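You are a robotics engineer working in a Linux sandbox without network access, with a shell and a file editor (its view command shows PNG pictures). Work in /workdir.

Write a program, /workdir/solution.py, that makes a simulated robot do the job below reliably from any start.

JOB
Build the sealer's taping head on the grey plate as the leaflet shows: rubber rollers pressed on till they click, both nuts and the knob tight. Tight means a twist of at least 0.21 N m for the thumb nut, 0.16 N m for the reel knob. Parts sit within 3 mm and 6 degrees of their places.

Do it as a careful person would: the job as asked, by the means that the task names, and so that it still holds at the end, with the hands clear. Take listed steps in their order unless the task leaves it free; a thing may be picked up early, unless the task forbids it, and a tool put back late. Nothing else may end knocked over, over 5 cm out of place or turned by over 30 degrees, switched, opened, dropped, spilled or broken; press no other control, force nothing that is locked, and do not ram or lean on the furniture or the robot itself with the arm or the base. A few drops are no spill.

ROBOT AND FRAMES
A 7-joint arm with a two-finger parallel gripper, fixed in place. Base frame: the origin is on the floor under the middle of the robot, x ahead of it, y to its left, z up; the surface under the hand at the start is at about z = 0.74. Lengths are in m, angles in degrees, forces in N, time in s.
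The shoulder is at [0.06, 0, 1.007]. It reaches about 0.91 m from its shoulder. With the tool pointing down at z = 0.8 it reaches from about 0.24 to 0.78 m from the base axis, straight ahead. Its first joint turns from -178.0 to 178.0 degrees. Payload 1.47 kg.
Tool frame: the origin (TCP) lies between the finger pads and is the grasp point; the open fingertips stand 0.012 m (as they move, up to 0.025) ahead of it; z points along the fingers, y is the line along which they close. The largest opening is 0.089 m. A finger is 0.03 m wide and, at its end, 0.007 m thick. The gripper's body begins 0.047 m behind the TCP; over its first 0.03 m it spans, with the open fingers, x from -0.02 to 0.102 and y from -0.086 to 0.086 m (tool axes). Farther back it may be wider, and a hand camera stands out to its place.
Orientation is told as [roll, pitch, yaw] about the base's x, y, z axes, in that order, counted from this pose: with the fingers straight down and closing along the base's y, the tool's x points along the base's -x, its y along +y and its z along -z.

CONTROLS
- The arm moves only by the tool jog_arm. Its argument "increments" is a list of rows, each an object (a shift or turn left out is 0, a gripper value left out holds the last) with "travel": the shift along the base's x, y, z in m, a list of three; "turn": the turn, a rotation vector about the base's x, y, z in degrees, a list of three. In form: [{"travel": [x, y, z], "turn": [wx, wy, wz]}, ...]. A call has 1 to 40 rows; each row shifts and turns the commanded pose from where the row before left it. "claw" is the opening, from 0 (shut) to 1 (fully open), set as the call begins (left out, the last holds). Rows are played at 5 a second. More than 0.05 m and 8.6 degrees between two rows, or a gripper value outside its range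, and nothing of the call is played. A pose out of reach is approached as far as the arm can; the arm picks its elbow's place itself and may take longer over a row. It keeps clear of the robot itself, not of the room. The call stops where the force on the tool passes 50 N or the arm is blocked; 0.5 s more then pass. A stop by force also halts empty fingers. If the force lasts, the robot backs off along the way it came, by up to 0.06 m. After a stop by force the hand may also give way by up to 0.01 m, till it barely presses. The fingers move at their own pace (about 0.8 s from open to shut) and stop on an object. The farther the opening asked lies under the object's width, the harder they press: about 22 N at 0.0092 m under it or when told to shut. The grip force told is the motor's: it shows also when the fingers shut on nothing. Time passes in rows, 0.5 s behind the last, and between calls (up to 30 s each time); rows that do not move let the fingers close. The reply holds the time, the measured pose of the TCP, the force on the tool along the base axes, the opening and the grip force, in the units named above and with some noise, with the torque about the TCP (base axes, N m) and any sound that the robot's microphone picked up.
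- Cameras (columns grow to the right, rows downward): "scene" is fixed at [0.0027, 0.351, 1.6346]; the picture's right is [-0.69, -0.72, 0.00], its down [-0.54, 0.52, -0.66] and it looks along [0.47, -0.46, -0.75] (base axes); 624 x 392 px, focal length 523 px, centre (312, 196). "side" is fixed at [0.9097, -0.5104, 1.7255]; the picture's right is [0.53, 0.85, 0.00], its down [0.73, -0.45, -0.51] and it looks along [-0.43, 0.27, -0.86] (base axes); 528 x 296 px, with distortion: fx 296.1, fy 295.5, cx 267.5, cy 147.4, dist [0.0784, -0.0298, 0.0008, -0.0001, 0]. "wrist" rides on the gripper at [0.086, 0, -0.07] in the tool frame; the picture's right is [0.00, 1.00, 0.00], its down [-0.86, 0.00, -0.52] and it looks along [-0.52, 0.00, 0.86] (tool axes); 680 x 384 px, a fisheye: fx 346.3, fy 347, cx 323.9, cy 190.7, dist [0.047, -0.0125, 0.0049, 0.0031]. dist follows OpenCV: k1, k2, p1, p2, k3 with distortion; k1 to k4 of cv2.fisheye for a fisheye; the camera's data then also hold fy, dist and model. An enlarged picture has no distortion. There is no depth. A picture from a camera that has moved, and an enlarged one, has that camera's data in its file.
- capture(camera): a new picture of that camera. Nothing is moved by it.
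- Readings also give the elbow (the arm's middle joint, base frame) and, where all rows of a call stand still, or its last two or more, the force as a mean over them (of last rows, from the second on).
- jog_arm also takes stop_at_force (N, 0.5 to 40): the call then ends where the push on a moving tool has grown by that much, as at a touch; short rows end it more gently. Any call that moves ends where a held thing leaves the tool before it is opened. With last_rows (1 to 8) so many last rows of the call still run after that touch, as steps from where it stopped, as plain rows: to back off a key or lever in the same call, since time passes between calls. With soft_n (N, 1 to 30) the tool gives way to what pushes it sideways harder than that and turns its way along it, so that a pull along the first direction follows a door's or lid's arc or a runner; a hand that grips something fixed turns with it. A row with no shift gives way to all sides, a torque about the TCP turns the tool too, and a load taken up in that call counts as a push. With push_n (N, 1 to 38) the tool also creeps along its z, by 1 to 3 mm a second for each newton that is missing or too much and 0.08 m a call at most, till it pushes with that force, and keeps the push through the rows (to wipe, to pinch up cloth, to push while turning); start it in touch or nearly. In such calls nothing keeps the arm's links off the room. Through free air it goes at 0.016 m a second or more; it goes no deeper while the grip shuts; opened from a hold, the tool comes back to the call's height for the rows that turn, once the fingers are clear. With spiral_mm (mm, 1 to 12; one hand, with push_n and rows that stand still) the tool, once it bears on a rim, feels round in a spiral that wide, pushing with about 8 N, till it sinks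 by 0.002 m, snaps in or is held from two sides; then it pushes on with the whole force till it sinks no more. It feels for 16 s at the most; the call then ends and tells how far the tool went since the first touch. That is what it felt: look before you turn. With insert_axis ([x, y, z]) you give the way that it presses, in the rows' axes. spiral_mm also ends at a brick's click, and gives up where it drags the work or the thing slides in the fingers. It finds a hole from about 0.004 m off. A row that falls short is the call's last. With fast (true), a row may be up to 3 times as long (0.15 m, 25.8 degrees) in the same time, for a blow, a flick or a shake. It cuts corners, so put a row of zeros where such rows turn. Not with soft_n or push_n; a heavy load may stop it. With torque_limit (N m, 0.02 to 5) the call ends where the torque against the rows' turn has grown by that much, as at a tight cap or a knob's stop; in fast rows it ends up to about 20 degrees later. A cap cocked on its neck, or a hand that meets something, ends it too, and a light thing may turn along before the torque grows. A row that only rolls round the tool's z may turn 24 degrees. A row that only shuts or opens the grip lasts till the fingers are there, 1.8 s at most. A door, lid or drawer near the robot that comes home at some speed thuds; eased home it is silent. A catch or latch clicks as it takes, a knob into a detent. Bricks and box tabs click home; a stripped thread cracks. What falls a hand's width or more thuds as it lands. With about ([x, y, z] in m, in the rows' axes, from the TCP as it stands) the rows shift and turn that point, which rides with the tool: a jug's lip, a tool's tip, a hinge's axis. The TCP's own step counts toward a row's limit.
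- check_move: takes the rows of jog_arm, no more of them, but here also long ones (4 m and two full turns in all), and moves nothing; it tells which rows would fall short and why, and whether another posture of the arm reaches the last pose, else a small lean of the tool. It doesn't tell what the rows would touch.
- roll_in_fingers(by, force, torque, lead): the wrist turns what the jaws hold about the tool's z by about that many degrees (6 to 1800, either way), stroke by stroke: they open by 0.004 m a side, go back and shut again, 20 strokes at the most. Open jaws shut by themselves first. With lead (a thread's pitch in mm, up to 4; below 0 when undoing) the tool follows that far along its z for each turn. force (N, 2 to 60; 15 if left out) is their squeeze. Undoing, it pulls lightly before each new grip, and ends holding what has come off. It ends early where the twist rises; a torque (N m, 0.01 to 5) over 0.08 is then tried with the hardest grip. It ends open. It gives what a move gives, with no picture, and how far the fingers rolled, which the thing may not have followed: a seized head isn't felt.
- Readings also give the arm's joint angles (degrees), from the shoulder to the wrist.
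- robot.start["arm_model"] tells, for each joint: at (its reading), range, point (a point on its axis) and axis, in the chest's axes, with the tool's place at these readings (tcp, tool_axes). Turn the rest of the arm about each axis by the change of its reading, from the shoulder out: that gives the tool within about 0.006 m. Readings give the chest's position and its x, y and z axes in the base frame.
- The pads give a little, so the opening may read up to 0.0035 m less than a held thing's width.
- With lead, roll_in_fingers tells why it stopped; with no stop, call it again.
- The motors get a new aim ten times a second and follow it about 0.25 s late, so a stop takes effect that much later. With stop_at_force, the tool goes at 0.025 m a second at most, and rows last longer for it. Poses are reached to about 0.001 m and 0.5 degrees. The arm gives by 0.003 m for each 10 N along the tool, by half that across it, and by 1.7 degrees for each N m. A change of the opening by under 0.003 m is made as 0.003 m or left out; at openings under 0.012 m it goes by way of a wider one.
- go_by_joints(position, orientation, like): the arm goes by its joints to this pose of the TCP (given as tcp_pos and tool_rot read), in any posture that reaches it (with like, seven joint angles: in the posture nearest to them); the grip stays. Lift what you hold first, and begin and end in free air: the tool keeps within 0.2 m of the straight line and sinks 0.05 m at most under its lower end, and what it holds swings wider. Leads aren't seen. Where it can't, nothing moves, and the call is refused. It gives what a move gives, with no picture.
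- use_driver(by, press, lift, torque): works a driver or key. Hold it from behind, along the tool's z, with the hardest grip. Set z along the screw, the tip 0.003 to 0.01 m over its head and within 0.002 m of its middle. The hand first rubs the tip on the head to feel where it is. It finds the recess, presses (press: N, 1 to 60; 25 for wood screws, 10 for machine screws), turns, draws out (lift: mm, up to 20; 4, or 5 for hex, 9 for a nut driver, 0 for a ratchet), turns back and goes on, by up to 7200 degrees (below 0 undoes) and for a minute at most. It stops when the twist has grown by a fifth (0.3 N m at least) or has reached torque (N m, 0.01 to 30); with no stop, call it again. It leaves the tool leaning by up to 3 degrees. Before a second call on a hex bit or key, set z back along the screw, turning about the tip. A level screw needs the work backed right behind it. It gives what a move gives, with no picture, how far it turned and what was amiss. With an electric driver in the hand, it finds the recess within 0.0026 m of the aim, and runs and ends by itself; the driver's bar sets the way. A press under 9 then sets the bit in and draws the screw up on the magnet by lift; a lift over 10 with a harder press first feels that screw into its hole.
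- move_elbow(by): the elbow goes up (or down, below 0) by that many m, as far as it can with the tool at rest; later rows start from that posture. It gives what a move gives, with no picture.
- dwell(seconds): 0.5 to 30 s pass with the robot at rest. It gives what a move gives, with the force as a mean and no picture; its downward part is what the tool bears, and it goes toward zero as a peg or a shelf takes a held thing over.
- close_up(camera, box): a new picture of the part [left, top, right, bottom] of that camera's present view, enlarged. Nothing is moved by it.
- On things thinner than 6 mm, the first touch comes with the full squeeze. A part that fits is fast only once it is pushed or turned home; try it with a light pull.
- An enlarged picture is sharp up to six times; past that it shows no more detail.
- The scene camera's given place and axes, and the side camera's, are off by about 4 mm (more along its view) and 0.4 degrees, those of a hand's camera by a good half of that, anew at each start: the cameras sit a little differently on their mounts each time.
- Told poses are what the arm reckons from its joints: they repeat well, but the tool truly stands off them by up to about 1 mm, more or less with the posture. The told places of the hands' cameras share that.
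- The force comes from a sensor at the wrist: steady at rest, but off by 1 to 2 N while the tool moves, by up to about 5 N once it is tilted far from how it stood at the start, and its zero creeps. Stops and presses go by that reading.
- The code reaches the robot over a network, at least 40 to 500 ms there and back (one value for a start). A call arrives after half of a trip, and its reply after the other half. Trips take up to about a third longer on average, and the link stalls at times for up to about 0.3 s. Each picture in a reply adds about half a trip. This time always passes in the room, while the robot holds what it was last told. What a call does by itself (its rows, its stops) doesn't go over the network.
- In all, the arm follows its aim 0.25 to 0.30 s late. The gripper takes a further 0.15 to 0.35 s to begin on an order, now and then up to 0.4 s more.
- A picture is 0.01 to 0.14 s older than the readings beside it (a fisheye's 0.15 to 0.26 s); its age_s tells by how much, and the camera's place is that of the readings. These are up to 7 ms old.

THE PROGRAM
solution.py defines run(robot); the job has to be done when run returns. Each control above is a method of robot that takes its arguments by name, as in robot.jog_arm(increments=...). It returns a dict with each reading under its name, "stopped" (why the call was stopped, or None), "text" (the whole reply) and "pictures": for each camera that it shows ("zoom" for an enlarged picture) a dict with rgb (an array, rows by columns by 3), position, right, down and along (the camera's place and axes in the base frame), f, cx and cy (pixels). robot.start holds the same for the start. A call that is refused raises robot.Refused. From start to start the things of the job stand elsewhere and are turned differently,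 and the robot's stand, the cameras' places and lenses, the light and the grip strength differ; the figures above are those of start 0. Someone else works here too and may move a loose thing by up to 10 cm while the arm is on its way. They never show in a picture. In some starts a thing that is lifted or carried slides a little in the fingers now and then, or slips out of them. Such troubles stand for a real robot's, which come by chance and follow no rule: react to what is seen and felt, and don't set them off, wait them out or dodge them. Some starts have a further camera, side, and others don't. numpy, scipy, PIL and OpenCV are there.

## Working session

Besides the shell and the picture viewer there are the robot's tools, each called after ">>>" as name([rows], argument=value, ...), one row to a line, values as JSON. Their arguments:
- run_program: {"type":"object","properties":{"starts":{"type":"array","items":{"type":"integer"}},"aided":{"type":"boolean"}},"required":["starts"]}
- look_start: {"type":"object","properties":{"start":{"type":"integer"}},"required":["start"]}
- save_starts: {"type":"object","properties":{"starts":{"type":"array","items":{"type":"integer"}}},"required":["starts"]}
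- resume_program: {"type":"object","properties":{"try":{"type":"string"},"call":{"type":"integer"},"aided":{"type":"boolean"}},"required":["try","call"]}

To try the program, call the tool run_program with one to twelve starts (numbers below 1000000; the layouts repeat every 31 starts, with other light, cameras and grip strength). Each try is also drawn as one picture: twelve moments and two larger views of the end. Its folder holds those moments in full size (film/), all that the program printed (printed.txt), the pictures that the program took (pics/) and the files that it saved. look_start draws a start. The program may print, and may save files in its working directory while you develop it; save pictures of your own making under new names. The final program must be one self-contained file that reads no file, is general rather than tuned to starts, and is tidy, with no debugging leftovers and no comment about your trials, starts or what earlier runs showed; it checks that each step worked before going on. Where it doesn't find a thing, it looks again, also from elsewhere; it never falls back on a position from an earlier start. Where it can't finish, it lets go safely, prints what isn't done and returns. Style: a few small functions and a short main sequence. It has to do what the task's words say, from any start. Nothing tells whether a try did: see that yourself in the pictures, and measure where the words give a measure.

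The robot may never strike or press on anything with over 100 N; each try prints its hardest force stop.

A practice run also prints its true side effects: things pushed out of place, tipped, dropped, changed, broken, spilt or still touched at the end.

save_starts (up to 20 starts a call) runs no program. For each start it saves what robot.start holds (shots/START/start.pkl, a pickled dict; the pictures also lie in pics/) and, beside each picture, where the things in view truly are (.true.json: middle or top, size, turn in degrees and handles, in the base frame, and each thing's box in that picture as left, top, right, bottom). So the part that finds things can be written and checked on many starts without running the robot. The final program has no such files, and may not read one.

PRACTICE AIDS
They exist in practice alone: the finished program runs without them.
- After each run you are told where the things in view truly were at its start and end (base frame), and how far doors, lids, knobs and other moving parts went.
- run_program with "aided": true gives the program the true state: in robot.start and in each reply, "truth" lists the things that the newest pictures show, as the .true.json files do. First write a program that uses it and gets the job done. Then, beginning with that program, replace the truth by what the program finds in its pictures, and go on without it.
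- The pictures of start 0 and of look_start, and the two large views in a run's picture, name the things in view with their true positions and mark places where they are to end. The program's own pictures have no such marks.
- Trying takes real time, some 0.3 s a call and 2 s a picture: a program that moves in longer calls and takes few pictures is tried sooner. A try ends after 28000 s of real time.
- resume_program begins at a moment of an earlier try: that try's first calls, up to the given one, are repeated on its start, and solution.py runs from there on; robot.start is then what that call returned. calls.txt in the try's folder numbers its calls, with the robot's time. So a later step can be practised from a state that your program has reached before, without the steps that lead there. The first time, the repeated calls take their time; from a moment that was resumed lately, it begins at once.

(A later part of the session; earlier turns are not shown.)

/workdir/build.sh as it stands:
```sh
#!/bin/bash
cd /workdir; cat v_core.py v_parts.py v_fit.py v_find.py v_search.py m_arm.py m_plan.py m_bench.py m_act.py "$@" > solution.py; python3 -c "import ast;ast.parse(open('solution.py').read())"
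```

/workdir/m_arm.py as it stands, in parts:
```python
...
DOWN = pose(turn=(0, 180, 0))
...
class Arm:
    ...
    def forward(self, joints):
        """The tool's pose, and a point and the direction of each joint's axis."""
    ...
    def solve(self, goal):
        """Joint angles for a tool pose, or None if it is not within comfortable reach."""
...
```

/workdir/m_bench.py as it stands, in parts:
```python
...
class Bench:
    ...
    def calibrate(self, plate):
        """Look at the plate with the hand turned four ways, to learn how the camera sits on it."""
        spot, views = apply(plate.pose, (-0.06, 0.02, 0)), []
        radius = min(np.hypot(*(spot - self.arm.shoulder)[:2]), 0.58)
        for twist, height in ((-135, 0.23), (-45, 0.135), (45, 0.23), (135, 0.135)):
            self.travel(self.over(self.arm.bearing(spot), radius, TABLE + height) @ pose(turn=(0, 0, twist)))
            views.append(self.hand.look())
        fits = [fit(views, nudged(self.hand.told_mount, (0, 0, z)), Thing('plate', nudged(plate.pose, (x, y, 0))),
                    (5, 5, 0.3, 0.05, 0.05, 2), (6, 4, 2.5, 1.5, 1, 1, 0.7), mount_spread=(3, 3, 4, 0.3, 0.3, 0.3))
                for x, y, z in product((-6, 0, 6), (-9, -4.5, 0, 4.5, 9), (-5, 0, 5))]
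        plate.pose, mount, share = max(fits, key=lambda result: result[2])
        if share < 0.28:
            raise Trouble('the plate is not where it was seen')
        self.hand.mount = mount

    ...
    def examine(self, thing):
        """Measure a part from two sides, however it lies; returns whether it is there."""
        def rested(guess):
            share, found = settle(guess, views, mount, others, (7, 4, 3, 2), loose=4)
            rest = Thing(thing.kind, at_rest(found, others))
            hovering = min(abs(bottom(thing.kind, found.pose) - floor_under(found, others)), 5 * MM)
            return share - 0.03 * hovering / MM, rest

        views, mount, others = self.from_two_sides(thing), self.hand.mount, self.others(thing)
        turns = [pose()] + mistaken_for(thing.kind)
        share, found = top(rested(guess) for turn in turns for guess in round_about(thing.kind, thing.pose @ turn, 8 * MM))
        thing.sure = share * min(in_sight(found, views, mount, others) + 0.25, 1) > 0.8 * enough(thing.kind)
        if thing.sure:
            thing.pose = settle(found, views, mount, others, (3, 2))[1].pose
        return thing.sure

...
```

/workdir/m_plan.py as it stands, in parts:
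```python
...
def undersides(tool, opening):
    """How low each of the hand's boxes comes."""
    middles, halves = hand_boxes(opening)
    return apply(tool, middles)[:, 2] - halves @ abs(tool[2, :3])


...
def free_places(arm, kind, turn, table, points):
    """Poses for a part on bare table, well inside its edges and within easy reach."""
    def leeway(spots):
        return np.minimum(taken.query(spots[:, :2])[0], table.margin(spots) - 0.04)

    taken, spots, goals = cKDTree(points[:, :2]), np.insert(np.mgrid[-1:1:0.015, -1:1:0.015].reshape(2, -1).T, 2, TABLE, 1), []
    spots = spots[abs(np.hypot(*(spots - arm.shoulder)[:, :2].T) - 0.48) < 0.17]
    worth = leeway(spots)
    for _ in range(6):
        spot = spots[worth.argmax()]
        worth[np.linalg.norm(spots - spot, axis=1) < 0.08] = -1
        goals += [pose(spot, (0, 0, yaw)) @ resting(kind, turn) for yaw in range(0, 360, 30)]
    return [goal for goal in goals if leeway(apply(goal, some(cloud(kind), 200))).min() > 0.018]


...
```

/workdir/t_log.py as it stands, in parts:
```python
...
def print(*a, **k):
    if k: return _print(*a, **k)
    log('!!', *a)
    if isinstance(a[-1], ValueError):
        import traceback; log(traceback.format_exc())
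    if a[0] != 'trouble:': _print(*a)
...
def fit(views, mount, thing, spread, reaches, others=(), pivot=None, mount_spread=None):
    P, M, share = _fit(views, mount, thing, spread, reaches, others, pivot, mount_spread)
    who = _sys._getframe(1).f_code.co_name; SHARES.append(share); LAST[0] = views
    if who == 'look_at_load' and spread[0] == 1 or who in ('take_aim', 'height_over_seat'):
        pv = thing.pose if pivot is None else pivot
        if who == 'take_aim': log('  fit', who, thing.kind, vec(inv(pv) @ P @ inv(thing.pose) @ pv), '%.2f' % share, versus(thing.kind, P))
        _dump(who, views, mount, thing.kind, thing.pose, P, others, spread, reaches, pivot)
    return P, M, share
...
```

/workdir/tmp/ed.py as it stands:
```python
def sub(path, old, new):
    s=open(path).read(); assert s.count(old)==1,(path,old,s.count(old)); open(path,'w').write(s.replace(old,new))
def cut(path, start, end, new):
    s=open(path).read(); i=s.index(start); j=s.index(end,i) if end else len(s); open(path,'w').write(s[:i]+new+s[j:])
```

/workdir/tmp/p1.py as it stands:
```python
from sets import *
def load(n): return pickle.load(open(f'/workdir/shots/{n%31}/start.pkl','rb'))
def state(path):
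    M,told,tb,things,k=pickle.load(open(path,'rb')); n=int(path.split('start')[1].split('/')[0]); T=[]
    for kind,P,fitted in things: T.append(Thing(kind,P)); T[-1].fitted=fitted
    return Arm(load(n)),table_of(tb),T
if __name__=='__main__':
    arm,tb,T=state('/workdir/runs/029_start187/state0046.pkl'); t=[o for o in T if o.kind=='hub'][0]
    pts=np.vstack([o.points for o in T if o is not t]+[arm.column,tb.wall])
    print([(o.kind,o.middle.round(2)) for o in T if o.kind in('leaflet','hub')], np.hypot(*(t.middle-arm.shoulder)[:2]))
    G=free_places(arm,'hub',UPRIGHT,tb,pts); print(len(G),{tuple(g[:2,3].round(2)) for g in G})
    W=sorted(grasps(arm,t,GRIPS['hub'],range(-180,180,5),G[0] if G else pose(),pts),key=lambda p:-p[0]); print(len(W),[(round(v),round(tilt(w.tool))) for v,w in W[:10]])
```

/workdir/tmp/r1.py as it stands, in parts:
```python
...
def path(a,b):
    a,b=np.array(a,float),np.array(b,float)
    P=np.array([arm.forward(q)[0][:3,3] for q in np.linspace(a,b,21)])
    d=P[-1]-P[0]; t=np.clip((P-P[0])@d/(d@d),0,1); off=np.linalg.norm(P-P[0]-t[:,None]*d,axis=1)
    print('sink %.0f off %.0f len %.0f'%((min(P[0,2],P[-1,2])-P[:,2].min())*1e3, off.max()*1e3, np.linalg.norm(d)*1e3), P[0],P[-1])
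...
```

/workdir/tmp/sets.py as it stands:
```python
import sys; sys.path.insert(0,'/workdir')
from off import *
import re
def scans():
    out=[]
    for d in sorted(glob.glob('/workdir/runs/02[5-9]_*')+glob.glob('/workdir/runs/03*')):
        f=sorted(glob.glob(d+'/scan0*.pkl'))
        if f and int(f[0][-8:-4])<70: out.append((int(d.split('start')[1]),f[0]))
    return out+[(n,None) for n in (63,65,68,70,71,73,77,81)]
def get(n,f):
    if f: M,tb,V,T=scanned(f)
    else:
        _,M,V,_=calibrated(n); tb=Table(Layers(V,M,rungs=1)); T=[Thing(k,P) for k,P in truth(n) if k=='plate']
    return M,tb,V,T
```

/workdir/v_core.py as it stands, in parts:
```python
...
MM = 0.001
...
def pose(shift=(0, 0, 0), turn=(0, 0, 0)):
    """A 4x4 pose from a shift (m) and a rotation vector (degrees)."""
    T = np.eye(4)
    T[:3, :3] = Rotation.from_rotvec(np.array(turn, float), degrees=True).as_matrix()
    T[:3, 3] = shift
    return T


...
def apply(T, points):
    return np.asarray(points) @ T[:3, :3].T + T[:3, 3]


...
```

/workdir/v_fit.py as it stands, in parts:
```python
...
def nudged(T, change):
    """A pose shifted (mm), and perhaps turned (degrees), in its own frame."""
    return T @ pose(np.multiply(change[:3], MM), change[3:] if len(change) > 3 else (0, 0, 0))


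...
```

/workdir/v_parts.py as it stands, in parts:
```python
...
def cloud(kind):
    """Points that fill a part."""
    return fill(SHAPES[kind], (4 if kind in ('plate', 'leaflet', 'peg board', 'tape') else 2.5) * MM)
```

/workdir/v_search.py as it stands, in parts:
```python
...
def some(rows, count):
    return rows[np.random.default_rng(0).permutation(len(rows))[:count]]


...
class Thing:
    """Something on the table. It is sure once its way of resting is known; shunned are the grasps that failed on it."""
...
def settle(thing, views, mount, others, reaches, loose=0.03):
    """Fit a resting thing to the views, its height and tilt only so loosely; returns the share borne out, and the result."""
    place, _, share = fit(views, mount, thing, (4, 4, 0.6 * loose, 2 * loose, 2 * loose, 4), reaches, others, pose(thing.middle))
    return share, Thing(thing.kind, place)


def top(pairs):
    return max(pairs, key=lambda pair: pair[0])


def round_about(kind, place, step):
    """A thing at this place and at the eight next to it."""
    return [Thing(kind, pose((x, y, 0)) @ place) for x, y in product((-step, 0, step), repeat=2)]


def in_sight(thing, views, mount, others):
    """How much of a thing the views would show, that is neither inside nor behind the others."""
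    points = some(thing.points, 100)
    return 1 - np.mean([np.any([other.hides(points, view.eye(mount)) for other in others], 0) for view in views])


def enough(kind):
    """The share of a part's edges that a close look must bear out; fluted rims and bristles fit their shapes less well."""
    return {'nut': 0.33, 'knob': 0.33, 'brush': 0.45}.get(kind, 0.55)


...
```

```bash
cd /workdir/tmp; python3 th.py 2>&1 | head -12 | cut -c1-900; grep -h "exam " ../runs/028_*/log.txt | sed -e "s/  */ /g" | cut -c1-200
```

```text
nut ok [(6.6, 18), (6.3, -1), (6.8, 23), (6.4, 5), (6.2, 26), (6.3, 8), (6.2, -29), (6.5, 15), (6.6, 23), (6.2, 2), (6.4, -24), (6.5, 16), (6.3, 27), (6.5, 10), (6.2, 5), (6.0, -12), (6.6, 14), (6.3, -5), (6.6, -24), (6.3, 12), (7.1, -19), (8.5, 23), (6.6, 22), (6.4, -10), (6.7, -24), (6.1, -32), (6.2, 10), (6.1, 26), (8.7, 9), (6.2, 27), (6.6, 21), (6.4, 3), (6.2, -15), (6.1, 0), (6.3, 28), (6.1, 10), (6.2, -20), (5.8, 22), (5.9, -10), (6.2, -25), (6.1, 28), (6.0, 10), (6.0, 25), (6.0, 9), (6.3, -10), (6.0, 5), (5.9, 27), (6.1, 10), (6.3, -15)]
  FAIL (1.6, np.float64(18.0), 124, 219, '[-0.2  0.2 -0.2]')
  FAIL (7.3, np.float64(23.0), 127, 219, '[-0.5  0.4 -9.1]')
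  FAIL (2.0, np.float64(22.0), 130, 214, '[ 0.1 -0.6  0.3]')
  FAIL (1.4, np.float64(22.0), 156, 2357, '[-0.1 -0.4  0.1]')
  FAIL (2.8, np.float64(23.0), 156, 2364, '[-0.2 -0.3 -0.1]')
  FAIL (3.8, '', 156, 2372, '[-1.4 -0.8 -0.2]')
  FAIL (2.1, np.float64(-1.0), 174, 414, '[ 0.7 -0.1 -0.7]')
  FAIL (1.9, np.float64(-0.0), 174, 556, '[ 0.6 -0.2 -0.4]')
  FAIL (2.4, np.float64(-0.0), 174, 583, '[-1.5 -1.1 -0.2]')
  FAIL (1.6, np.float64(0.0), 174, 588, '[ 0.6 -0.1 -0.6]')
  FAIL (3.5, np.float64(-24.0), 194, 1222, '[-1.4 -0.8 -0.3]')
 89 exam long arm ok [267.4 288.2 756. ] [-0.6 0.2 -0.3] [ 0. -0. 0.3] best 0.94 last 0.94 
 146 exam short arm ok [139.1 529.4 750.2] [0.1 0.4 0.4] [-2.4 -4.6 0.4] best 0.79 last 0.79 
 193 exam knurled roller ok [398.1 579.8 749.7] [-0.6 0.2 1.1] [ 0.2 -0.2 -0.7] best 0.90 last 0.80 
 231 exam knurled roller ok [399.2 577. 750.4] [-1.2 -0.5 0.5] [ 2.5 -2.5 -1. ] best 0.89 last 0.87 
 324 exam guide roller ok [257.5 459.1 752.2] [-0.3 0.2 1.5] [ 0.9 -0.5 -0.1] best 0.89 last 0.76 
 461 exam nut ok [ 666.2 -147.4 743.3] [0. 1.7 2.8] [3.1 5.1 0. ] best 0.68 last 0.68 
 492 exam nut ok [ 653.7 -139.6 748.6] [ 2.6 0.3 -2.5] [-180. -0.1 0. ] best 0.69 last 0.69 
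 601 exam red roller ok [539.1 488.8 755.7] [-1.6 0.7 1.3] [-0.1 -0.1 0.2] best 0.87 last 0.83 
 650 exam black roller ok [288.4 173.6 754.7] [0.8 1.4 2.2] [-1. 0.8 0.3] best 0.87 last 0.86 
 688 exam black roller ok [206.2 422.6 756.9] [-0.1 0.2 0. ] [ 0. 0.1 -0.6] best 0.91 last 0.87 
 740 exam black roller ok [269.5 482.9 763.1] [-0.4 0.5 1.8] [ 0.5 -0.2 -1. ] best 0.89 last 0.88 
 795 exam black roller ok [481.2 472.4 754.5] [-1. 0.5 2.4] [-0.5 0. 0.1] best 0.91 last 0.71 
 881 exam brush ok [178.7 316.1 755.8] [-0.3 0.3 1.3] [ 0.1 0.8 -0.4] best 0.94 last 0.91 
 998 exam tape ok [656.7 -83.1 764. ] [-0. 1. -0.4] [-0.2 -0.2 0.7] best 1.00 last 0.91 
1042 exam knob ok [580.7 -49.6 752.2] [-0.7 1.7 0. ] [-0. 0. 0.] best 0.59 last 0.56 
1078 exam knob FAILED [612.6 23.5 752.2] [0. 0. 0.] [-0. 0. 0.] best 0.32 last 0.09 TRUE [-0.6 -0.5 8.2] tilt 153/0
1117 exam knob ok [402.5 244.3 771.3] [-0.6 -0.3 0.7] [ 3.1 2.9 176.4] best 0.45 last 0.24 TRUE [ 212. -219.5 -14. ] tilt 153/90
1143 exam knob ok [538.8 310.3 771.2] [ -6.4 6.4 -11.3] [ 1.6 -1.9 0.3] best 0.51 last 0.36 TRUE [ 81.3 -292.1 -2. ] tilt 153/90
1199 exam knob FAILED [612.5 23.3 752.2] [0. 0. 0.] [ 0. -0. -0.] best 0.33 last 0.10 TRUE [-0.5 -0.3 8.1] tilt 153/0
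1205 exam knob ok [520.6 109. 771.9] [ 1.1 11.5 0. ] [ -2.6 -1.7 -179.4] best 0.38 last 0.05 TRUE [ 88.6 -99. -14. ] tilt 153/90
1231 exam knob ok [535.5 310.8 771.4] [ 2.3 -0. 0.6] [-1.4 1.5 0.3] best 0.50 last 0.44 TRUE [ 75.9 -286.2 -14. ] tilt 153/90
1258 exam knob ok [547.4 78.6 772.1] [ -4.6 3.8 -12.1] [ 1.7 1.5 178.9] best 0.42 last 0.10 TRUE [ 71. -57.8 -2. ] tilt 153/90
1285 exam knob ok [557.2 286.4 771.2] [-2.6 -3.3 0.8] [-2.5 2.9 2.3] best 0.47 last 0.18 TRUE [ 59. -258.5 -14. ] tilt 153/90
1343 exam knob ok [612.8 23.2 746.6] [-0.7 -0.3 6.4] [ 3. 16.8 -7.2] best 0.42 last 0.42 TRUE [-0.6 0.5 2.7] tilt 153/17
 103 exam short arm ok [180.1 431.7 751.4] [ 1.3 0.5 -0.8] [-1.6 -1.2 0.3] best 0.74 last 0.69 
 248 exam spacer ok [190.5 454.7 748.3] [ 3.3 -1.8 -0.3] [ 0.8 -1.3 -8.2] best 0.85 last 0.84 
 290 exam spacer ok [702.6 -52.4 748.1] [-0.7 -2.4 -0.1] [ 0. 0.2 -0.8] best 0.82 last 0.82 
 323 exam spacer ok [701.8 -41.9 749.3] [ 0.6 1.3 -1.3] [-0.8 -0.3 -8.5] best 0.84 last 0.83 
 420 exam nut ok [597.2 83.3 754.1] [ 0.7 -1.5 -0.3] [-0.1 0.8 -2.2] best 0.73 last 0.73 
 525 exam red roller ok [454.7 549.5 755.3] [ 0.3 -0.2 1.6] [0.1 2.6 1.1] best 0.83 last 0.77 
 579 exam black roller ok [ 59.5 533.4 757.4] [ 1.1 0.5 -0.4] [ 0.5 0.2 -1.4] best 0.79 last 0.75 
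 661 exam brush ok [201. 355.4 757.5] [-0.7 -0.3 -0.3] [-1.2 4.5 -2. ] best 0.75 last 0.68 
 797 exam knob ok [826.7 -31.3 752.2] [ 1.8 -0.6 -4.7] [-180. -0.1 -0. ] best 0.55 last 0.53 
 143 exam knurled roller ok [155.9 396.5 751. ] [ 0.2 0.8 -0.2] [0. 0.1 0.4] best 0.93 last 0.90 
 279 exam spacer FAILED [-63. 596.2 748. ] [0. 0. 0.] [ 0. 0. -0.] best 0.41 last 0.40 TRUE [564. -93.2 33. ] tilt 0/86
 285 exam spacer FAILED [471. 633.1 780.9] [0. 0. 0.] [-0. 0. 0.] best 0.32 last 0.12 TRUE [ 30. -130.1 0.1] tilt 0/0
 291 exam spacer FAILED [490.4 597.2 769. ] [0. 0. 0.] [-0. -0. 0.] best 0.23 last 0.23 TRUE [ 10.6 -94.2 12. ] tilt 0/0
 327 exam spacer FAILED [488.2 604.4 781. ] [0. 0. 0.] [-0. -0. 0.] best 0.22 last 0.22 TRUE [ 12.8 -101.4 0. ] tilt 0/0
 333 exam spacer FAILED [-62.3 572.1 748. ] [0. 0. 0.] [-0. -0. 0.] best 0.44 last 0.23 TRUE [563.3 -69.1 33. ] tilt 0/90
 339 exam spacer FAILED [281.3 654.2 777. ] [0. 0. 0.] [-0. 0. 0.] best 0.11 last 0.09 TRUE [ 219.7 -151.2 4. ] tilt 0/0
 378 exam spacer FAILED [233.9 606.6 777. ] [0. 0. 0.] [-0. -0. -0.] best 0.15 last 0.06 TRUE [ 267.1 -103.6 4. ] tilt 0/0
 384 exam spacer FAILED [731.1 387.4 757.3] [0. 0. 0.] [0. 0. 0.] best 0.30 last 0.19 TRUE [-230.1 115.6 23.7] tilt 0/88
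 390 exam spacer FAILED [382.2 549.9 777. ] [0. 0. 0.] [0. 0. 0.] best 0.09 last 0.05 TRUE [118.8 -46.9 4. ] tilt 0/0
 426 exam spacer FAILED [596.5 517. 759.9] [0. 0. 0.] [ 0. -0. -0.] best 0.30 last 0.00 TRUE [-95.5 -14. 21.1] tilt 0/89
 432 exam spacer FAILED [-62.9 598.9 748. ] [0. 0. 0.] [ 0. -0. 0.] best 0.41 last 0.41 TRUE [563.9 -95.9 33. ] tilt 0/89
 438 exam spacer FAILED [488.4 591.6 780.9] [0. 0. 0.] [-0. -0. 0.] best 0.24 last 0.24 TRUE [ 12.6 -88.6 0.1] tilt 0/0
 477 exam spacer ok [617.7 501.3 759.6] [ 8.1 3.5 -4.4] [-0.6 -0.2 3.6] best 1.00 last 0.36 TRUE [-124.8 -1.8 25.8] tilt 0/90
 526 exam spacer FAILED [513.9 243.4 760.7] [0. 0. 0.] [-0. 0. -0.] best 0.44 last 0.17 TRUE [-12.9 259.6 20.3] tilt 0/89
 532 exam spacer FAILED [530.3 212.7 760. ] [0. 0. 0.] [-0. 0. -0.] best 0.45 last 0.12 TRUE [-29.3 290.3 21. ] tilt 0/89
 538 exam spacer FAILED [466.5 630.1 776.9] [0. 0. 0.] [-0. 0. 0.] best 0.26 last 0.16 TRUE [ 34.5 -127.1 4.1] tilt 0/0
 577 exam spacer FAILED [307.5 207.5 748.3] [0. 0. 0.] [-0. 0. -0.] best 0.31 last 0.02 TRUE [193.5 295.5 32.7] tilt 0/89
 583 exam spacer FAILED [339.4 508.3 777. ] [0. 0. 0.] [ 0. 0. -0.] best 0.13 last 0.08 TRUE [161.6 -5.3 4. ] tilt 0/0
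 589 exam spacer FAILED [478.9 616.3 751.8] [0. 0. 0.] [-0. -0. -0.] best 0.53 last 0.53 TRUE [ 22.1 -113.3 29.2] tilt 0/89
 625 exam spacer FAILED [604.5 503.4 759.3] [0. 0. 0.] [ 0. -0. -0.] best 0.30 last 0.14 TRUE [-103.5 -0.4 21.7] tilt 0/89
 631 exam spacer FAILED [666.9 450.6 755.8] [0. 0. 0.] [-0. -0. -0.] best 0.40 last 0.00 TRUE [-165.9 52.4 25.2] tilt 0/88
 637 exam spacer FAILED [-62.5 598.1 748. ] [0. 0. 0.] [ 0. -0. 0.] best 0.42 last 0.41 TRUE [563.5 -95.1 33. ] tilt 0/89
 676 exam spacer FAILED [512.1 243.6 760.9] [0. 0. 0.] [ 0. 0. -0.] best 0.44 last 0.14 TRUE [-11.1 259.4 20.1] tilt 0/90
 682 exam spacer FAILED [-61.5 570.4 748. ] [0. 0. 0.] [ 0. 0. -0.] best 0.42 last 0.24 TRUE [562.5 -67.4 33. ] tilt 0/89
 688 exam spacer FAILED [600.6 787.8 768.9] [0. 0. 0.] [ 0. 0. -0.] best 0.21 last 0.00 TRUE [ -99.6 -284.8 12.1] tilt 0/0
 724 exam spacer FAILED [468.1 616.6 759. ] [0. 0. 0.] [ 0. -0. -0.] best 0.45 last 0.45 TRUE [ 32.9 -113.6 22. ] tilt 0/90
 730 exam spacer FAILED [491.8 601.6 759.8] [0. 0. 0.] [-0. -0. -0.] best 0.38 last 0.38 TRUE [ 9.2 -98.6 21.2] tilt 0/90
 736 exam spacer FAILED [331.8 496.4 777. ] [0. 0. 0.] [-0. 0. -0.] best 0.19 last 0.12 TRUE [169.2 6.6 4. ] tilt 0/0
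 772 exam spacer FAILED [737.4 382.2 752.1] [0. 0. 0.] [-0. -0. -0.] best 0.22 last 0.16 TRUE [-236.4 120.8 28.9] tilt 0/89
 778 exam spacer FAILED [544.7 569.5 759.4] [0. 0. 0.] [ 0. 0. -0.] best 0.49 last 0.25 TRUE [-43.7 -66.5 21.6] tilt 0/84
 784 exam spacer FAILED [486.2 606. 780.9] [0. 0. 0.] [-0. 0. 0.] best 0.27 last 0.23 TRUE [ 14.8 -103. 0.1] tilt 0/0
 823 exam spacer FAILED [727.8 392.2 755.5] [0. 0. 0.] [0. 0. 0.] best 0.42 last 0.42 TRUE [-226.8 110.8 25.5] tilt 0/89
 829 exam spacer FAILED [267.5 246.5 747.3] [0. 0. 0.] [-0. -0. 0.] best 0.25 last 0.07 TRUE [233.5 256.5 33.7] tilt 0/90
 835 exam spacer FAILED [234.8 605.3 776.9] [0. 0. 0.] [-0. -0. -0.] best 0.15 last 0.11 TRUE [ 266.2 -102.3 4.1] tilt 0/0
 871 exam spacer ok [665.7 446.7 755.8] [-0.3 12.3 -4. ] [-5.3 -4.9 -5. ] best 0.71 last 0.37 TRUE [-164.4 44. 29.2] tilt 0/82
 920 exam spacer FAILED [480. 614.5 750.7] [0. 0. 0.] [ 0. -0. -0.] best 0.55 last 0.41 TRUE [ 21. -111.5 30.3] tilt 0/89
 926 exam spacer FAILED [489.6 597. 768.9] [0. 0. 0.] [ 0. -0. -0.] best 0.27 last 0.27 TRUE [ 11.4 -94. 12.1] tilt 0/0
 932 exam spacer FAILED [596.6 513. 755.9] [0. 0. 0.] [-0. 0. 0.] best 0.25 last 0.19 TRUE [-95.6 -10. 25.1] tilt 0/89
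 968 exam spacer FAILED [511.4 576.9 781. ] [0. 0. 0.] [ 0. -0. 0.] best 0.18 last 0.17 TRUE [-10.4 -73.9 0. ] tilt 0/0
 974 exam spacer FAILED [333.7 991.9 748.3] [0. 0. 0.] [-0. 0. -0.] best 0.00 last 0.00 TRUE [ 167.3 -488.9 32.7] tilt 0/89
 980 exam spacer FAILED [589.6 776.9 768.9] [0. 0. 0.] [-0. 0. 0.] best 0.24 last 0.06 TRUE [ -88.6 -273.9 12.1] tilt 0/0
1019 exam spacer FAILED [381.4 549.2 777. ] [0. 0. 0.] [-0. 0. 0.] best 0.07 last 0.06 TRUE [119.6 -46.2 4. ] tilt 0/0
1025 exam spacer FAILED [277.3 646. 776.9] [0. 0. 0.] [-0. 0. 0.] best 0.11 last 0.11 TRUE [ 223.7 -143. 4.1] tilt 0/0
1031 exam spacer FAILED [619.8 498.6 759.8] [0. 0. 0.] [-0. 0. 0.] best 0.55 last 0.17 TRUE [-118.8 4.4 21.2] tilt 0/90
1067 exam spacer FAILED [663.6 445.4 760.2] [0. 0. 0.] [ 0. -0. 0.] best 0.50 last 0.18 TRUE [-162.6 57.6 20.8] tilt 0/90
1073 exam spacer FAILED [726.4 392.5 755.1] [0. 0. 0.] [ 0. -0. -0.] best 0.39 last 0.00 TRUE [-225.4 110.5 25.9] tilt 0/89
1079 exam spacer FAILED [606.3 501.6 759.2] [0. 0. 0.] [-0. 0. -0.] best 0.34 last 0.11 TRUE [-105.3 1.4 21.8] tilt 0/89
1145 exam nut ok [714. 368.7 748.6] [ 2.1 1.3 -2.5] [180. 0.1 -0. ] best 0.78 last 0.70 
1262 exam red roller ok [415.2 701.7 755.2] [-0.8 0.9 1.7] [0.1 0.7 0.4] best 0.74 last 0.74 
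1288 exam red roller ok [491.1 745.7 755.8] [-1.9 0.5 1.2] [ 0.5 -0.6 -1.2] best 0.88 last 0.73 
1341 exam black roller ok [207.5 750.5 756.7] [-0.6 1.1 0.3] [0. 1.6 1.2] best 0.90 last 0.85 
1400 exam black roller ok [758.5 -20.1 757.2] [ 1.3 0.8 -0.2] [-0. -1.3 -0. ] best 0.84 last 0.83 
1436 exam black roller ok [709.2 4.5 765. ] [ 0.2 1.5 -0.5] [0. 0.1 0.1] best 0.99 last 0.94 
1579 exam knob ok [539. 91.2 752.2] [-0.4 0.2 0. ] [-0. 0. 0.1] best 0.56 last 0.47 
 114 exam short arm ok [ 568.8 -154.7 762.7] [0.2 0.1 2.2] [ 0.2 3.9 -0.8] best 0.85 last 0.85 
 165 exam short arm ok [419.9 338.2 757.1] [-0.1 -0.1 -0.4] [ 0.1 -0. -0.1] best 0.92 last 0.92 
 230 exam guide roller ok [442.2 187.4 748.8] [ 0.3 -0.1 0.6] [ 0. 0.1 -0.2] best 0.92 last 0.92 
 280 exam spacer ok [507.5 61.6 748.8] [-1.3 -0.3 5.6] [-3.6 -0.1 -0.4] best 0.89 last 0.89 
 410 exam nut ok [ 465.3 -420.3 748.6] [ 1.4 -1. -2.5] [-180. -0.1 -0. ] best 0.70 last 0.68 
 499 exam red roller ok [655.2 125.6 756.1] [0.4 0.4 0.8] [-1.8 -1.7 -0.6] best 0.93 last 0.93 
 536 exam red roller ok [ 480.8 -434. 753.4] [0.3 0.4 3.5] [ 0.2 -0.7 0.2] best 0.95 last 0.93 
 585 exam black roller ok [671.5 304.6 755.6] [-0.2 0.8 1.3] [ 0.1 -1.2 -0.6] best 0.91 last 0.82 
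 682 exam hub ok [ 586.1 -392.2 758.2] [ 0.7 0.7 -0.3] [-0.1 -0.1 -0.3] best 0.84 last 0.82 
 122 exam short arm ok [266. 622.1 757.1] [-0.9 -0.6 -0.4] [ 0.1 -0.1 -0.2] best 0.92 last 0.84 
 265 exam cover ok [445. 81.5 744.6] [-0.1 0.4 -0.3] [ 0. -0.1 -0.1] best 0.87 last 0.87 
 343 exam nut ok [ 586.5 -123.8 748.6] [ 0.6 0.6 -2.5] [-180. -0.1 -0. ] best 0.72 last 0.72 
 416 exam nut ok [565.4 -3.7 748.6] [-2.6 0.7 -2.5] [-180. -0. -0.] best 0.71 last 0.71 
 503 exam red roller ok [157.1 421. 754.8] [0.2 1.4 2.2] [ 6.7 -0.5 -0.9] best 0.89 last 0.84 
 561 exam red roller ok [608.8 -76.2 755.8] [-0.6 0.5 1.2] [-0.1 -0.2 -0.5] best 0.89 last 0.83 
 614 exam black roller ok [334.1 244.5 755.9] [-1.1 0.7 1. ] [ 1.5 2.6 -1. ] best 0.92 last 0.91 
 672 exam black roller ok [615.4 -10.1 765. ] [-0.5 -0.5 -0.5] [ 0.1 0.1 -0. ] best 0.95 last 0.69 
 739 exam brush ok [ 91.6 348.9 756.7] [ 0.3 -0.3 1.3] [-2.4 -4.1 2.1] best 0.89 last 0.86 
 879 exam knob ok [262.2 347. 752.2] [-0.2 1. 0. ] [-0. -0. 0.1] best 0.55 last 0.53 
 157 exam spacer ok [454.5 521.5 748. ] [-1.5 0. 0.1] [-8.2 7. 3.7] best 0.76 last 0.76 
 311 exam red roller ok [368.6 461.1 765.7] [ 1. 0.9 -0.8] [ 0.4 -0.2 0.1] best 0.91 last 0.79 
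 367 exam black roller ok [385.3 90.8 758.7] [ 0.1 -0.1 -1.8] [ 0.2 -0.2 0. ] best 0.93 last 0.74 
 403 exam black roller ok [361.1 83. 756.1] [ 0.9 -0.2 0.9] [-1.4 0.2 0.3] best 0.87 last 0.81 
 535 exam tape ok [982.4 -39.3 764. ] [ 1. -0.2 -0.4] [-0.1 -0.4 0.9] best 0.90 last 0.72 
 585 exam tape ok [982.7 -39.3 764. ] [ 0.5 0.3 -0.4] [ 0. -0.2 0.4] best 0.88 last 0.80 
 600 exam tape ok [982.4 -39.1 764. ] [ 1. -0.1 -0.4] [-0.1 -0.4 1. ] best 0.89 last 0.75 
 650 exam tape ok [982.6 -38.8 764. ] [ 0.6 -0.5 -0.4] [-0.3 -0.2 0.3] best 0.90 last 0.78 
 699 exam tape ok [966.2 -40. 764. ] [16.4 0.8 -0.5] [ 0.3 -0.2 -0. ] best 0.69 last 0.53 
 714 exam tape ok [966.5 -41.3 764.1] [16.5 2.3 -0.4] [0.1 0.3 0.2] best 0.87 last 0.87 
 764 exam tape ok [966.5 -42.6 764. ] [16. 3.2 -0.5] [ 0.4 -0.3 0.2] best 0.70 last 0.58 
 813 exam tape ok [966.6 -43.2 764. ] [15.9 3.9 -0.5] [ 0.3 -0.4 -1.3] best 0.70 last 0.62 
 828 exam tape ok [966. -41. 764.] [16.2 1.9 -0.5] [ 0.2 -0.2 0.8] best 0.71 last 0.49 
 878 exam tape ok [966.2 -39.1 764. ] [17.3 0.1 -0.4] [-0. 0. 2.] best 0.72 last 0.72 
 927 exam tape ok [966.5 -38.9 764. ] [15.9 -0.5 -0.5] [ 0.1 -0.5 -2.7] best 0.69 last 0.59 
 942 exam tape ok [966.5 -41.5 764. ] [16. 2.3 -0.5] [ 0.5 -0.2 1.6] best 0.72 last 0.63 
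 105 exam short arm ok [169.6 394.4 757.1] [ 1.2 -0.7 -0.4] [ 0.1 -0.1 -0.3] best 0.92 last 0.92 
 156 exam knurled roller ok [534.7 422.3 750.4] [0.4 0.1 0.5] [1.1 1. 0. ] best 0.79 last 0.70 
 465 exam nut ok [ 614.7 -106.4 748.6] [0. 0.6 0. ] [-0. -0. 0.] best 0.69 last 0.69 
 492 exam red roller ok [211.7 542.8 757.2] [ 0.9 0.1 -0.2] [-0.7 0.1 0. ] best 0.84 last 0.72 
 550 exam black roller ok [412.5 418.6 765. ] [ 0.2 -0.2 -0. ] [ 0.1 -0.8 -0.6] best 0.85 last 0.82 
 636 exam brush ok [201.6 274.6 756.4] [ 1.7 -0.1 0.6] [ 1.5 -0.1 -1.1] best 0.83 last 0.80 
 725 exam hub ok [246.4 622. 758.2] [-1.1 -0.5 -0.3] [ 0.1 -0.1 0.3] best 0.84 last 0.71 
 103 exam short arm ok [200.8 591. 757.1] [-0.2 0.3 -0.4] [-0. -0.1 1.5] best 0.90 last 0.76 
 159 exam knurled roller FAILED [ 34.9 456.6 749.4] [0. 0. 0.] [ 0. -0. 0.] best 0.49 last 0.33 TRUE [1.1 1.4 1.6] tilt 90/86
 198 exam knurled roller ok [ 35.5 457.5 751.7] [-0.1 -0.1 -0.8] [-0.2 1.4 -0.1] best 0.89 last 0.77 
 315 exam spacer ok [601.3 389. 747.7] [-0. -3. 0.3] [-0.6 -2. 13.8] best 0.88 last 0.82 
 321 exam black roller ok [596.9 363.6 755.7] [ 1.1 -6.4 1.2] [ 0.2 -1.1 1.2] best 0.87 last 0.75 
 443 exam nut ok [697.2 311.1 752.6] [-1.2 1. 1.2] [4.2 3.4 3.2] best 0.60 last 0.46 
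 548 exam nut ok [501.3 134.7 765.6] [ 7.4 19.1 1.7] [ 29.8 28.4 -166.6] best 0.59 last 0.59 TRUE [106.9 -69.8 61.3] tilt 0/68
 636 exam nut FAILED [865. -60.2 761.8] [0. 0. 0.] [ 0. -0. -0.] best 0.39 last 0.12 TRUE [-247.8 145.3 67.2] tilt 0/90
 642 exam nut ok [463.2 160.7 765.7] [-7.6 3.4 0. ] [ 0.4 -0.3 177.6] best 0.34 last 0.13 TRUE [159.6 -80. 63.2] tilt 0/90
 702 exam nut ok [494.3 138.9 765.7] [13.8 15.1 1.5] [ 29.8 26.4 -166. ] best 0.60 last 0.60 TRUE [107.4 -70. 61.3] tilt 0/68
 790 exam nut ok [625.6 66.8 765.7] [ -8.2 -12.3 1.8] [ -0. 3.8 -175.2] best 0.66 last 0.25 TRUE [-2.3 31.2 61.4] tilt 0/90
 862 exam nut ok [497.5 137.2 765.4] [11. 17.1 1.8] [ 29.7 25.5 -165.9] best 0.63 last 0.61 TRUE [107. -70.3 61.3] tilt 0/68
 950 exam nut FAILED [868.6 -77.1 753.7] [0. 0. 0.] [-0. -0. 0.] best 0.41 last 0.41 TRUE [-251.3 162.3 75.4] tilt 0/87
 956 exam nut FAILED [627.5 62.2 760.6] [0. 0. 0.] [-0. -0. -0.] best 0.24 last 0.04 TRUE [-11.5 22.8 69.7] tilt 0/0
 962 exam nut ok [871.9 -46.8 753.7] [ 5.2 -6.8 -0.4] [ -4.8 -36.9 -0.4] best 0.45 last 0.43 TRUE [-260.1 138.5 76.5] tilt 0/52
1037 exam nut ok [497.4 137.1 765.3] [11. 16.8 1.9] [ 24. 21. -167.8] best 0.60 last 0.59 TRUE [107.1 -69.9 61.3] tilt 0/68
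1092 exam nut ok [501.3 135.3 765.7] [ 7.1 18.6 1.5] [ 26.8 27.2 -168.1] best 0.60 last 0.58 TRUE [107. -70. 61.3] tilt 0/68
1099 exam red roller ok [306.6 331.3 756.7] [ 1.1 -0.3 0.3] [-2. 0.9 -0.4] best 0.78 last 0.58 
1202 exam brush ok [462.4 535.5 764.2] [-0.5 1.1 -0.2] [-0.1 -0. -0.5] best 0.84 last 0.69 
1299 exam knob ok [ 716.3 -130.2 752.2] [0.1 1. 1.3] [-8.1 -2.9 0.5] best 0.55 last 0.52 TRUE [-0.5 0.5 -1.2] tilt 0/9
```

```bash
cd /workdir; cat > tmp/e10.py <<'EOF'
import sys; sys.path.insert(0,'/workdir/tmp')
from ed import *
sub('m_bench.py',"""        plate.pose, mount, share = max(fits, key=lambda result: result[2])
        if share < 0.28:""","""        plate.pose, mount, _ = max(fits, key=lambda result: result[2])
        plate.pose, mount, share = fit(views, mount, plate, spread, (4, 3, 2.5, 2, 1.5, 1.5, 1, 1, 0.7), mount_spread=mount_spread)
        if share < 0.28:""")
sub('m_bench.py',"""        fits = [fit(views, nudged(self.hand.told_mount, (0, 0, z)), Thing('plate', nudged(plate.pose, (x, y, 0))),
                    (5, 5, 0.3, 0.05, 0.05, 2), (6, 4, 2.5, 1.5, 1, 1, 0.7), mount_spread=(3, 3, 4, 0.3, 0.3, 0.3))
""","""        spread, mount_spread = (5, 5, 0.3, 0.05, 0.05, 2), (3, 3, 4, 0.3, 0.3, 0.3)
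        fits = [fit(views, nudged(self.hand.told_mount, (0, 0, z)), Thing('plate', nudged(plate.pose, (x, y, 0))),
                    spread, (6, 4, 2.5, 1.5, 1, 1, 0.7), mount_spread=mount_spread)
""")
sub('m_bench.py',"""        share, found = top(rested(guess) for turn in turns for guess in round_about(thing.kind, thing.pose @ turn, 8 * MM))
        thing.sure = share * min(in_sight(found, views, mount, others) + 0.25, 1) > 0.8 * enough(thing.kind)
        if thing.sure:
            thing.pose = settle(found, views, mount, others, (3, 2))[1].pose
""","""        rough, found = top(rested(guess) for turn in turns for guess in round_about(thing.kind, thing.pose @ turn, 8 * MM))
        share, found = settle(found, views, mount, others, (3, 2))
        thing.sure = min(rough, share) * min(in_sight(found, views, mount, others) + 0.25, 1) > 0.8 * enough(thing.kind)
        if thing.sure:
            thing.pose = found.pose
""")
sub('m_plan.py',"""    return [goal for goal in goals if leeway(apply(goal, some(cloud(kind), 200))).min() > 0.018]
""","""    rooms = [leeway(apply(goal, some(cloud(kind), 200))).min() for goal in goals]
    return [goal for goal, room in zip(goals, rooms) if room > np.clip(max(rooms) - 4 * MM, 5 * MM, 18 * MM)]
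""")
EOF
python3 tmp/e10.py; cat > tmp/p3.py <<'EOF'
from p1 import *
arm,tb,T=state('/workdir/runs/028_start201/state0046.pkl')
print(arm.low,arm.high)
for q4 in (0,10,20,23,30,40):
    T_,p,a=arm.forward(np.array([0,90,0,q4,0,0,0.])); print(q4,np.linalg.norm(p[5][[0,2]]-p[1][[0,2]]).round(4),T_[:3,3],p[5],T_[:3,2])
def over(r,z,th,spin): return pose((.06+r,0,z))@pose(turn=(0,-th,0))@pose(turn=(0,0,spin))@DOWN
for spin in (180,):
  for th in (0,30,45,55,63,70,80):
    out=[]
    for z in (.755,.775,.83,.89):
        best=None
        for r in np.arange(.7,1.02,.005):
            q=arm.solve(over(r,z,th,spin))
            if q is not None: best=(round(float(r),3),q[[1,3,5]].round().tolist())
        out.append(best)
    print(th,out, undersides(over(.9,.775,th,spin),.03).round(3)[[0,2,4,6,8,9,10,11,12]])
EOF
cd tmp; python3 p3.py
```

```text
[-160. -101. -175.   30. -120.  -70. -168.] [160. 103. 175. 176. 120. 163. 168.]
0 0.636 [0.94 0.   1.11] [0.7  0.   1.03] [1. 0. 0.]
10 0.6448 [0.96 0.   1.  ] [0.7  0.   0.97] [ 0.98  0.   -0.17]
20 0.6486 [0.96 0.   0.9 ] [0.7  0.   0.91] [ 0.94  0.   -0.34]
23 0.6488 [0.96 0.   0.87] [0.7  0.   0.89] [ 0.92  0.   -0.39]
30 0.6476 [0.94 0.   0.79] [0.69 0.   0.85] [ 0.87  0.   -0.5 ]
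40 0.6417 [0.9  0.   0.69] [0.67 0.   0.79] [ 0.77  0.   -0.64]
0 [(0.72, [72.0, 38.0, 70.0]), (0.72, [71.0, 37.0, 72.0]), (0.72, [69.0, 31.0, 80.0]), (0.71, [63.0, 32.0, 85.0])] [0.75 0.77 0.79 0.8  0.82 0.82 0.85 0.85 0.94]
30 [(0.83, [80.0, 35.0, 35.0]), (0.835, [81.0, 30.0, 39.0]), (0.835, [73.0, 35.0, 42.0]), (0.83, [66.0, 38.0, 46.0])] [0.75 0.76 0.78 0.79 0.81 0.82 0.82 0.81 0.9 ]
45 [(0.86, [84.0, 36.0, 14.0]), (0.865, [84.0, 34.0, 17.0]), (0.87, [77.0, 37.0, 21.0]), (0.875, [73.0, 34.0, 27.0])] [0.75 0.76 0.77 0.78 0.79 0.81 0.8  0.78 0.86]
55 [(0.87, [91.0, 31.0, 3.0]), (0.875, [89.0, 32.0, 5.0]), (0.885, [82.0, 34.0, 8.0]), (0.89, [76.0, 36.0, 13.0])] [0.75 0.76 0.77 0.78 0.79 0.8  0.79 0.76 0.83]
63 [(0.865, [91.0, 37.0, -11.0]), (0.87, [88.0, 38.0, -10.0]), (0.885, [84.0, 37.0, -4.0]), (0.895, [78.0, 38.0, 1.0])] [0.75 0.76 0.77 0.77 0.78 0.8  0.77 0.75 0.81]
70 [(0.86, [97.0, 31.0, -18.0]), (0.865, [93.0, 35.0, -18.0]), (0.88, [86.0, 39.0, -15.0]), (0.895, [82.0, 35.0, -8.0])] [0.75 0.76 0.76 0.77 0.77 0.79 0.76 0.74 0.79]
80 [(0.835, [99.0, 36.0, -35.0]), (0.845, [97.0, 35.0, -33.0]), (0.87, [94.0, 31.0, -25.0]), (0.885, [87.0, 34.0, -21.0])] [0.76 0.76 0.76 0.76 0.76 0.78 0.75 0.72 0.76]
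```

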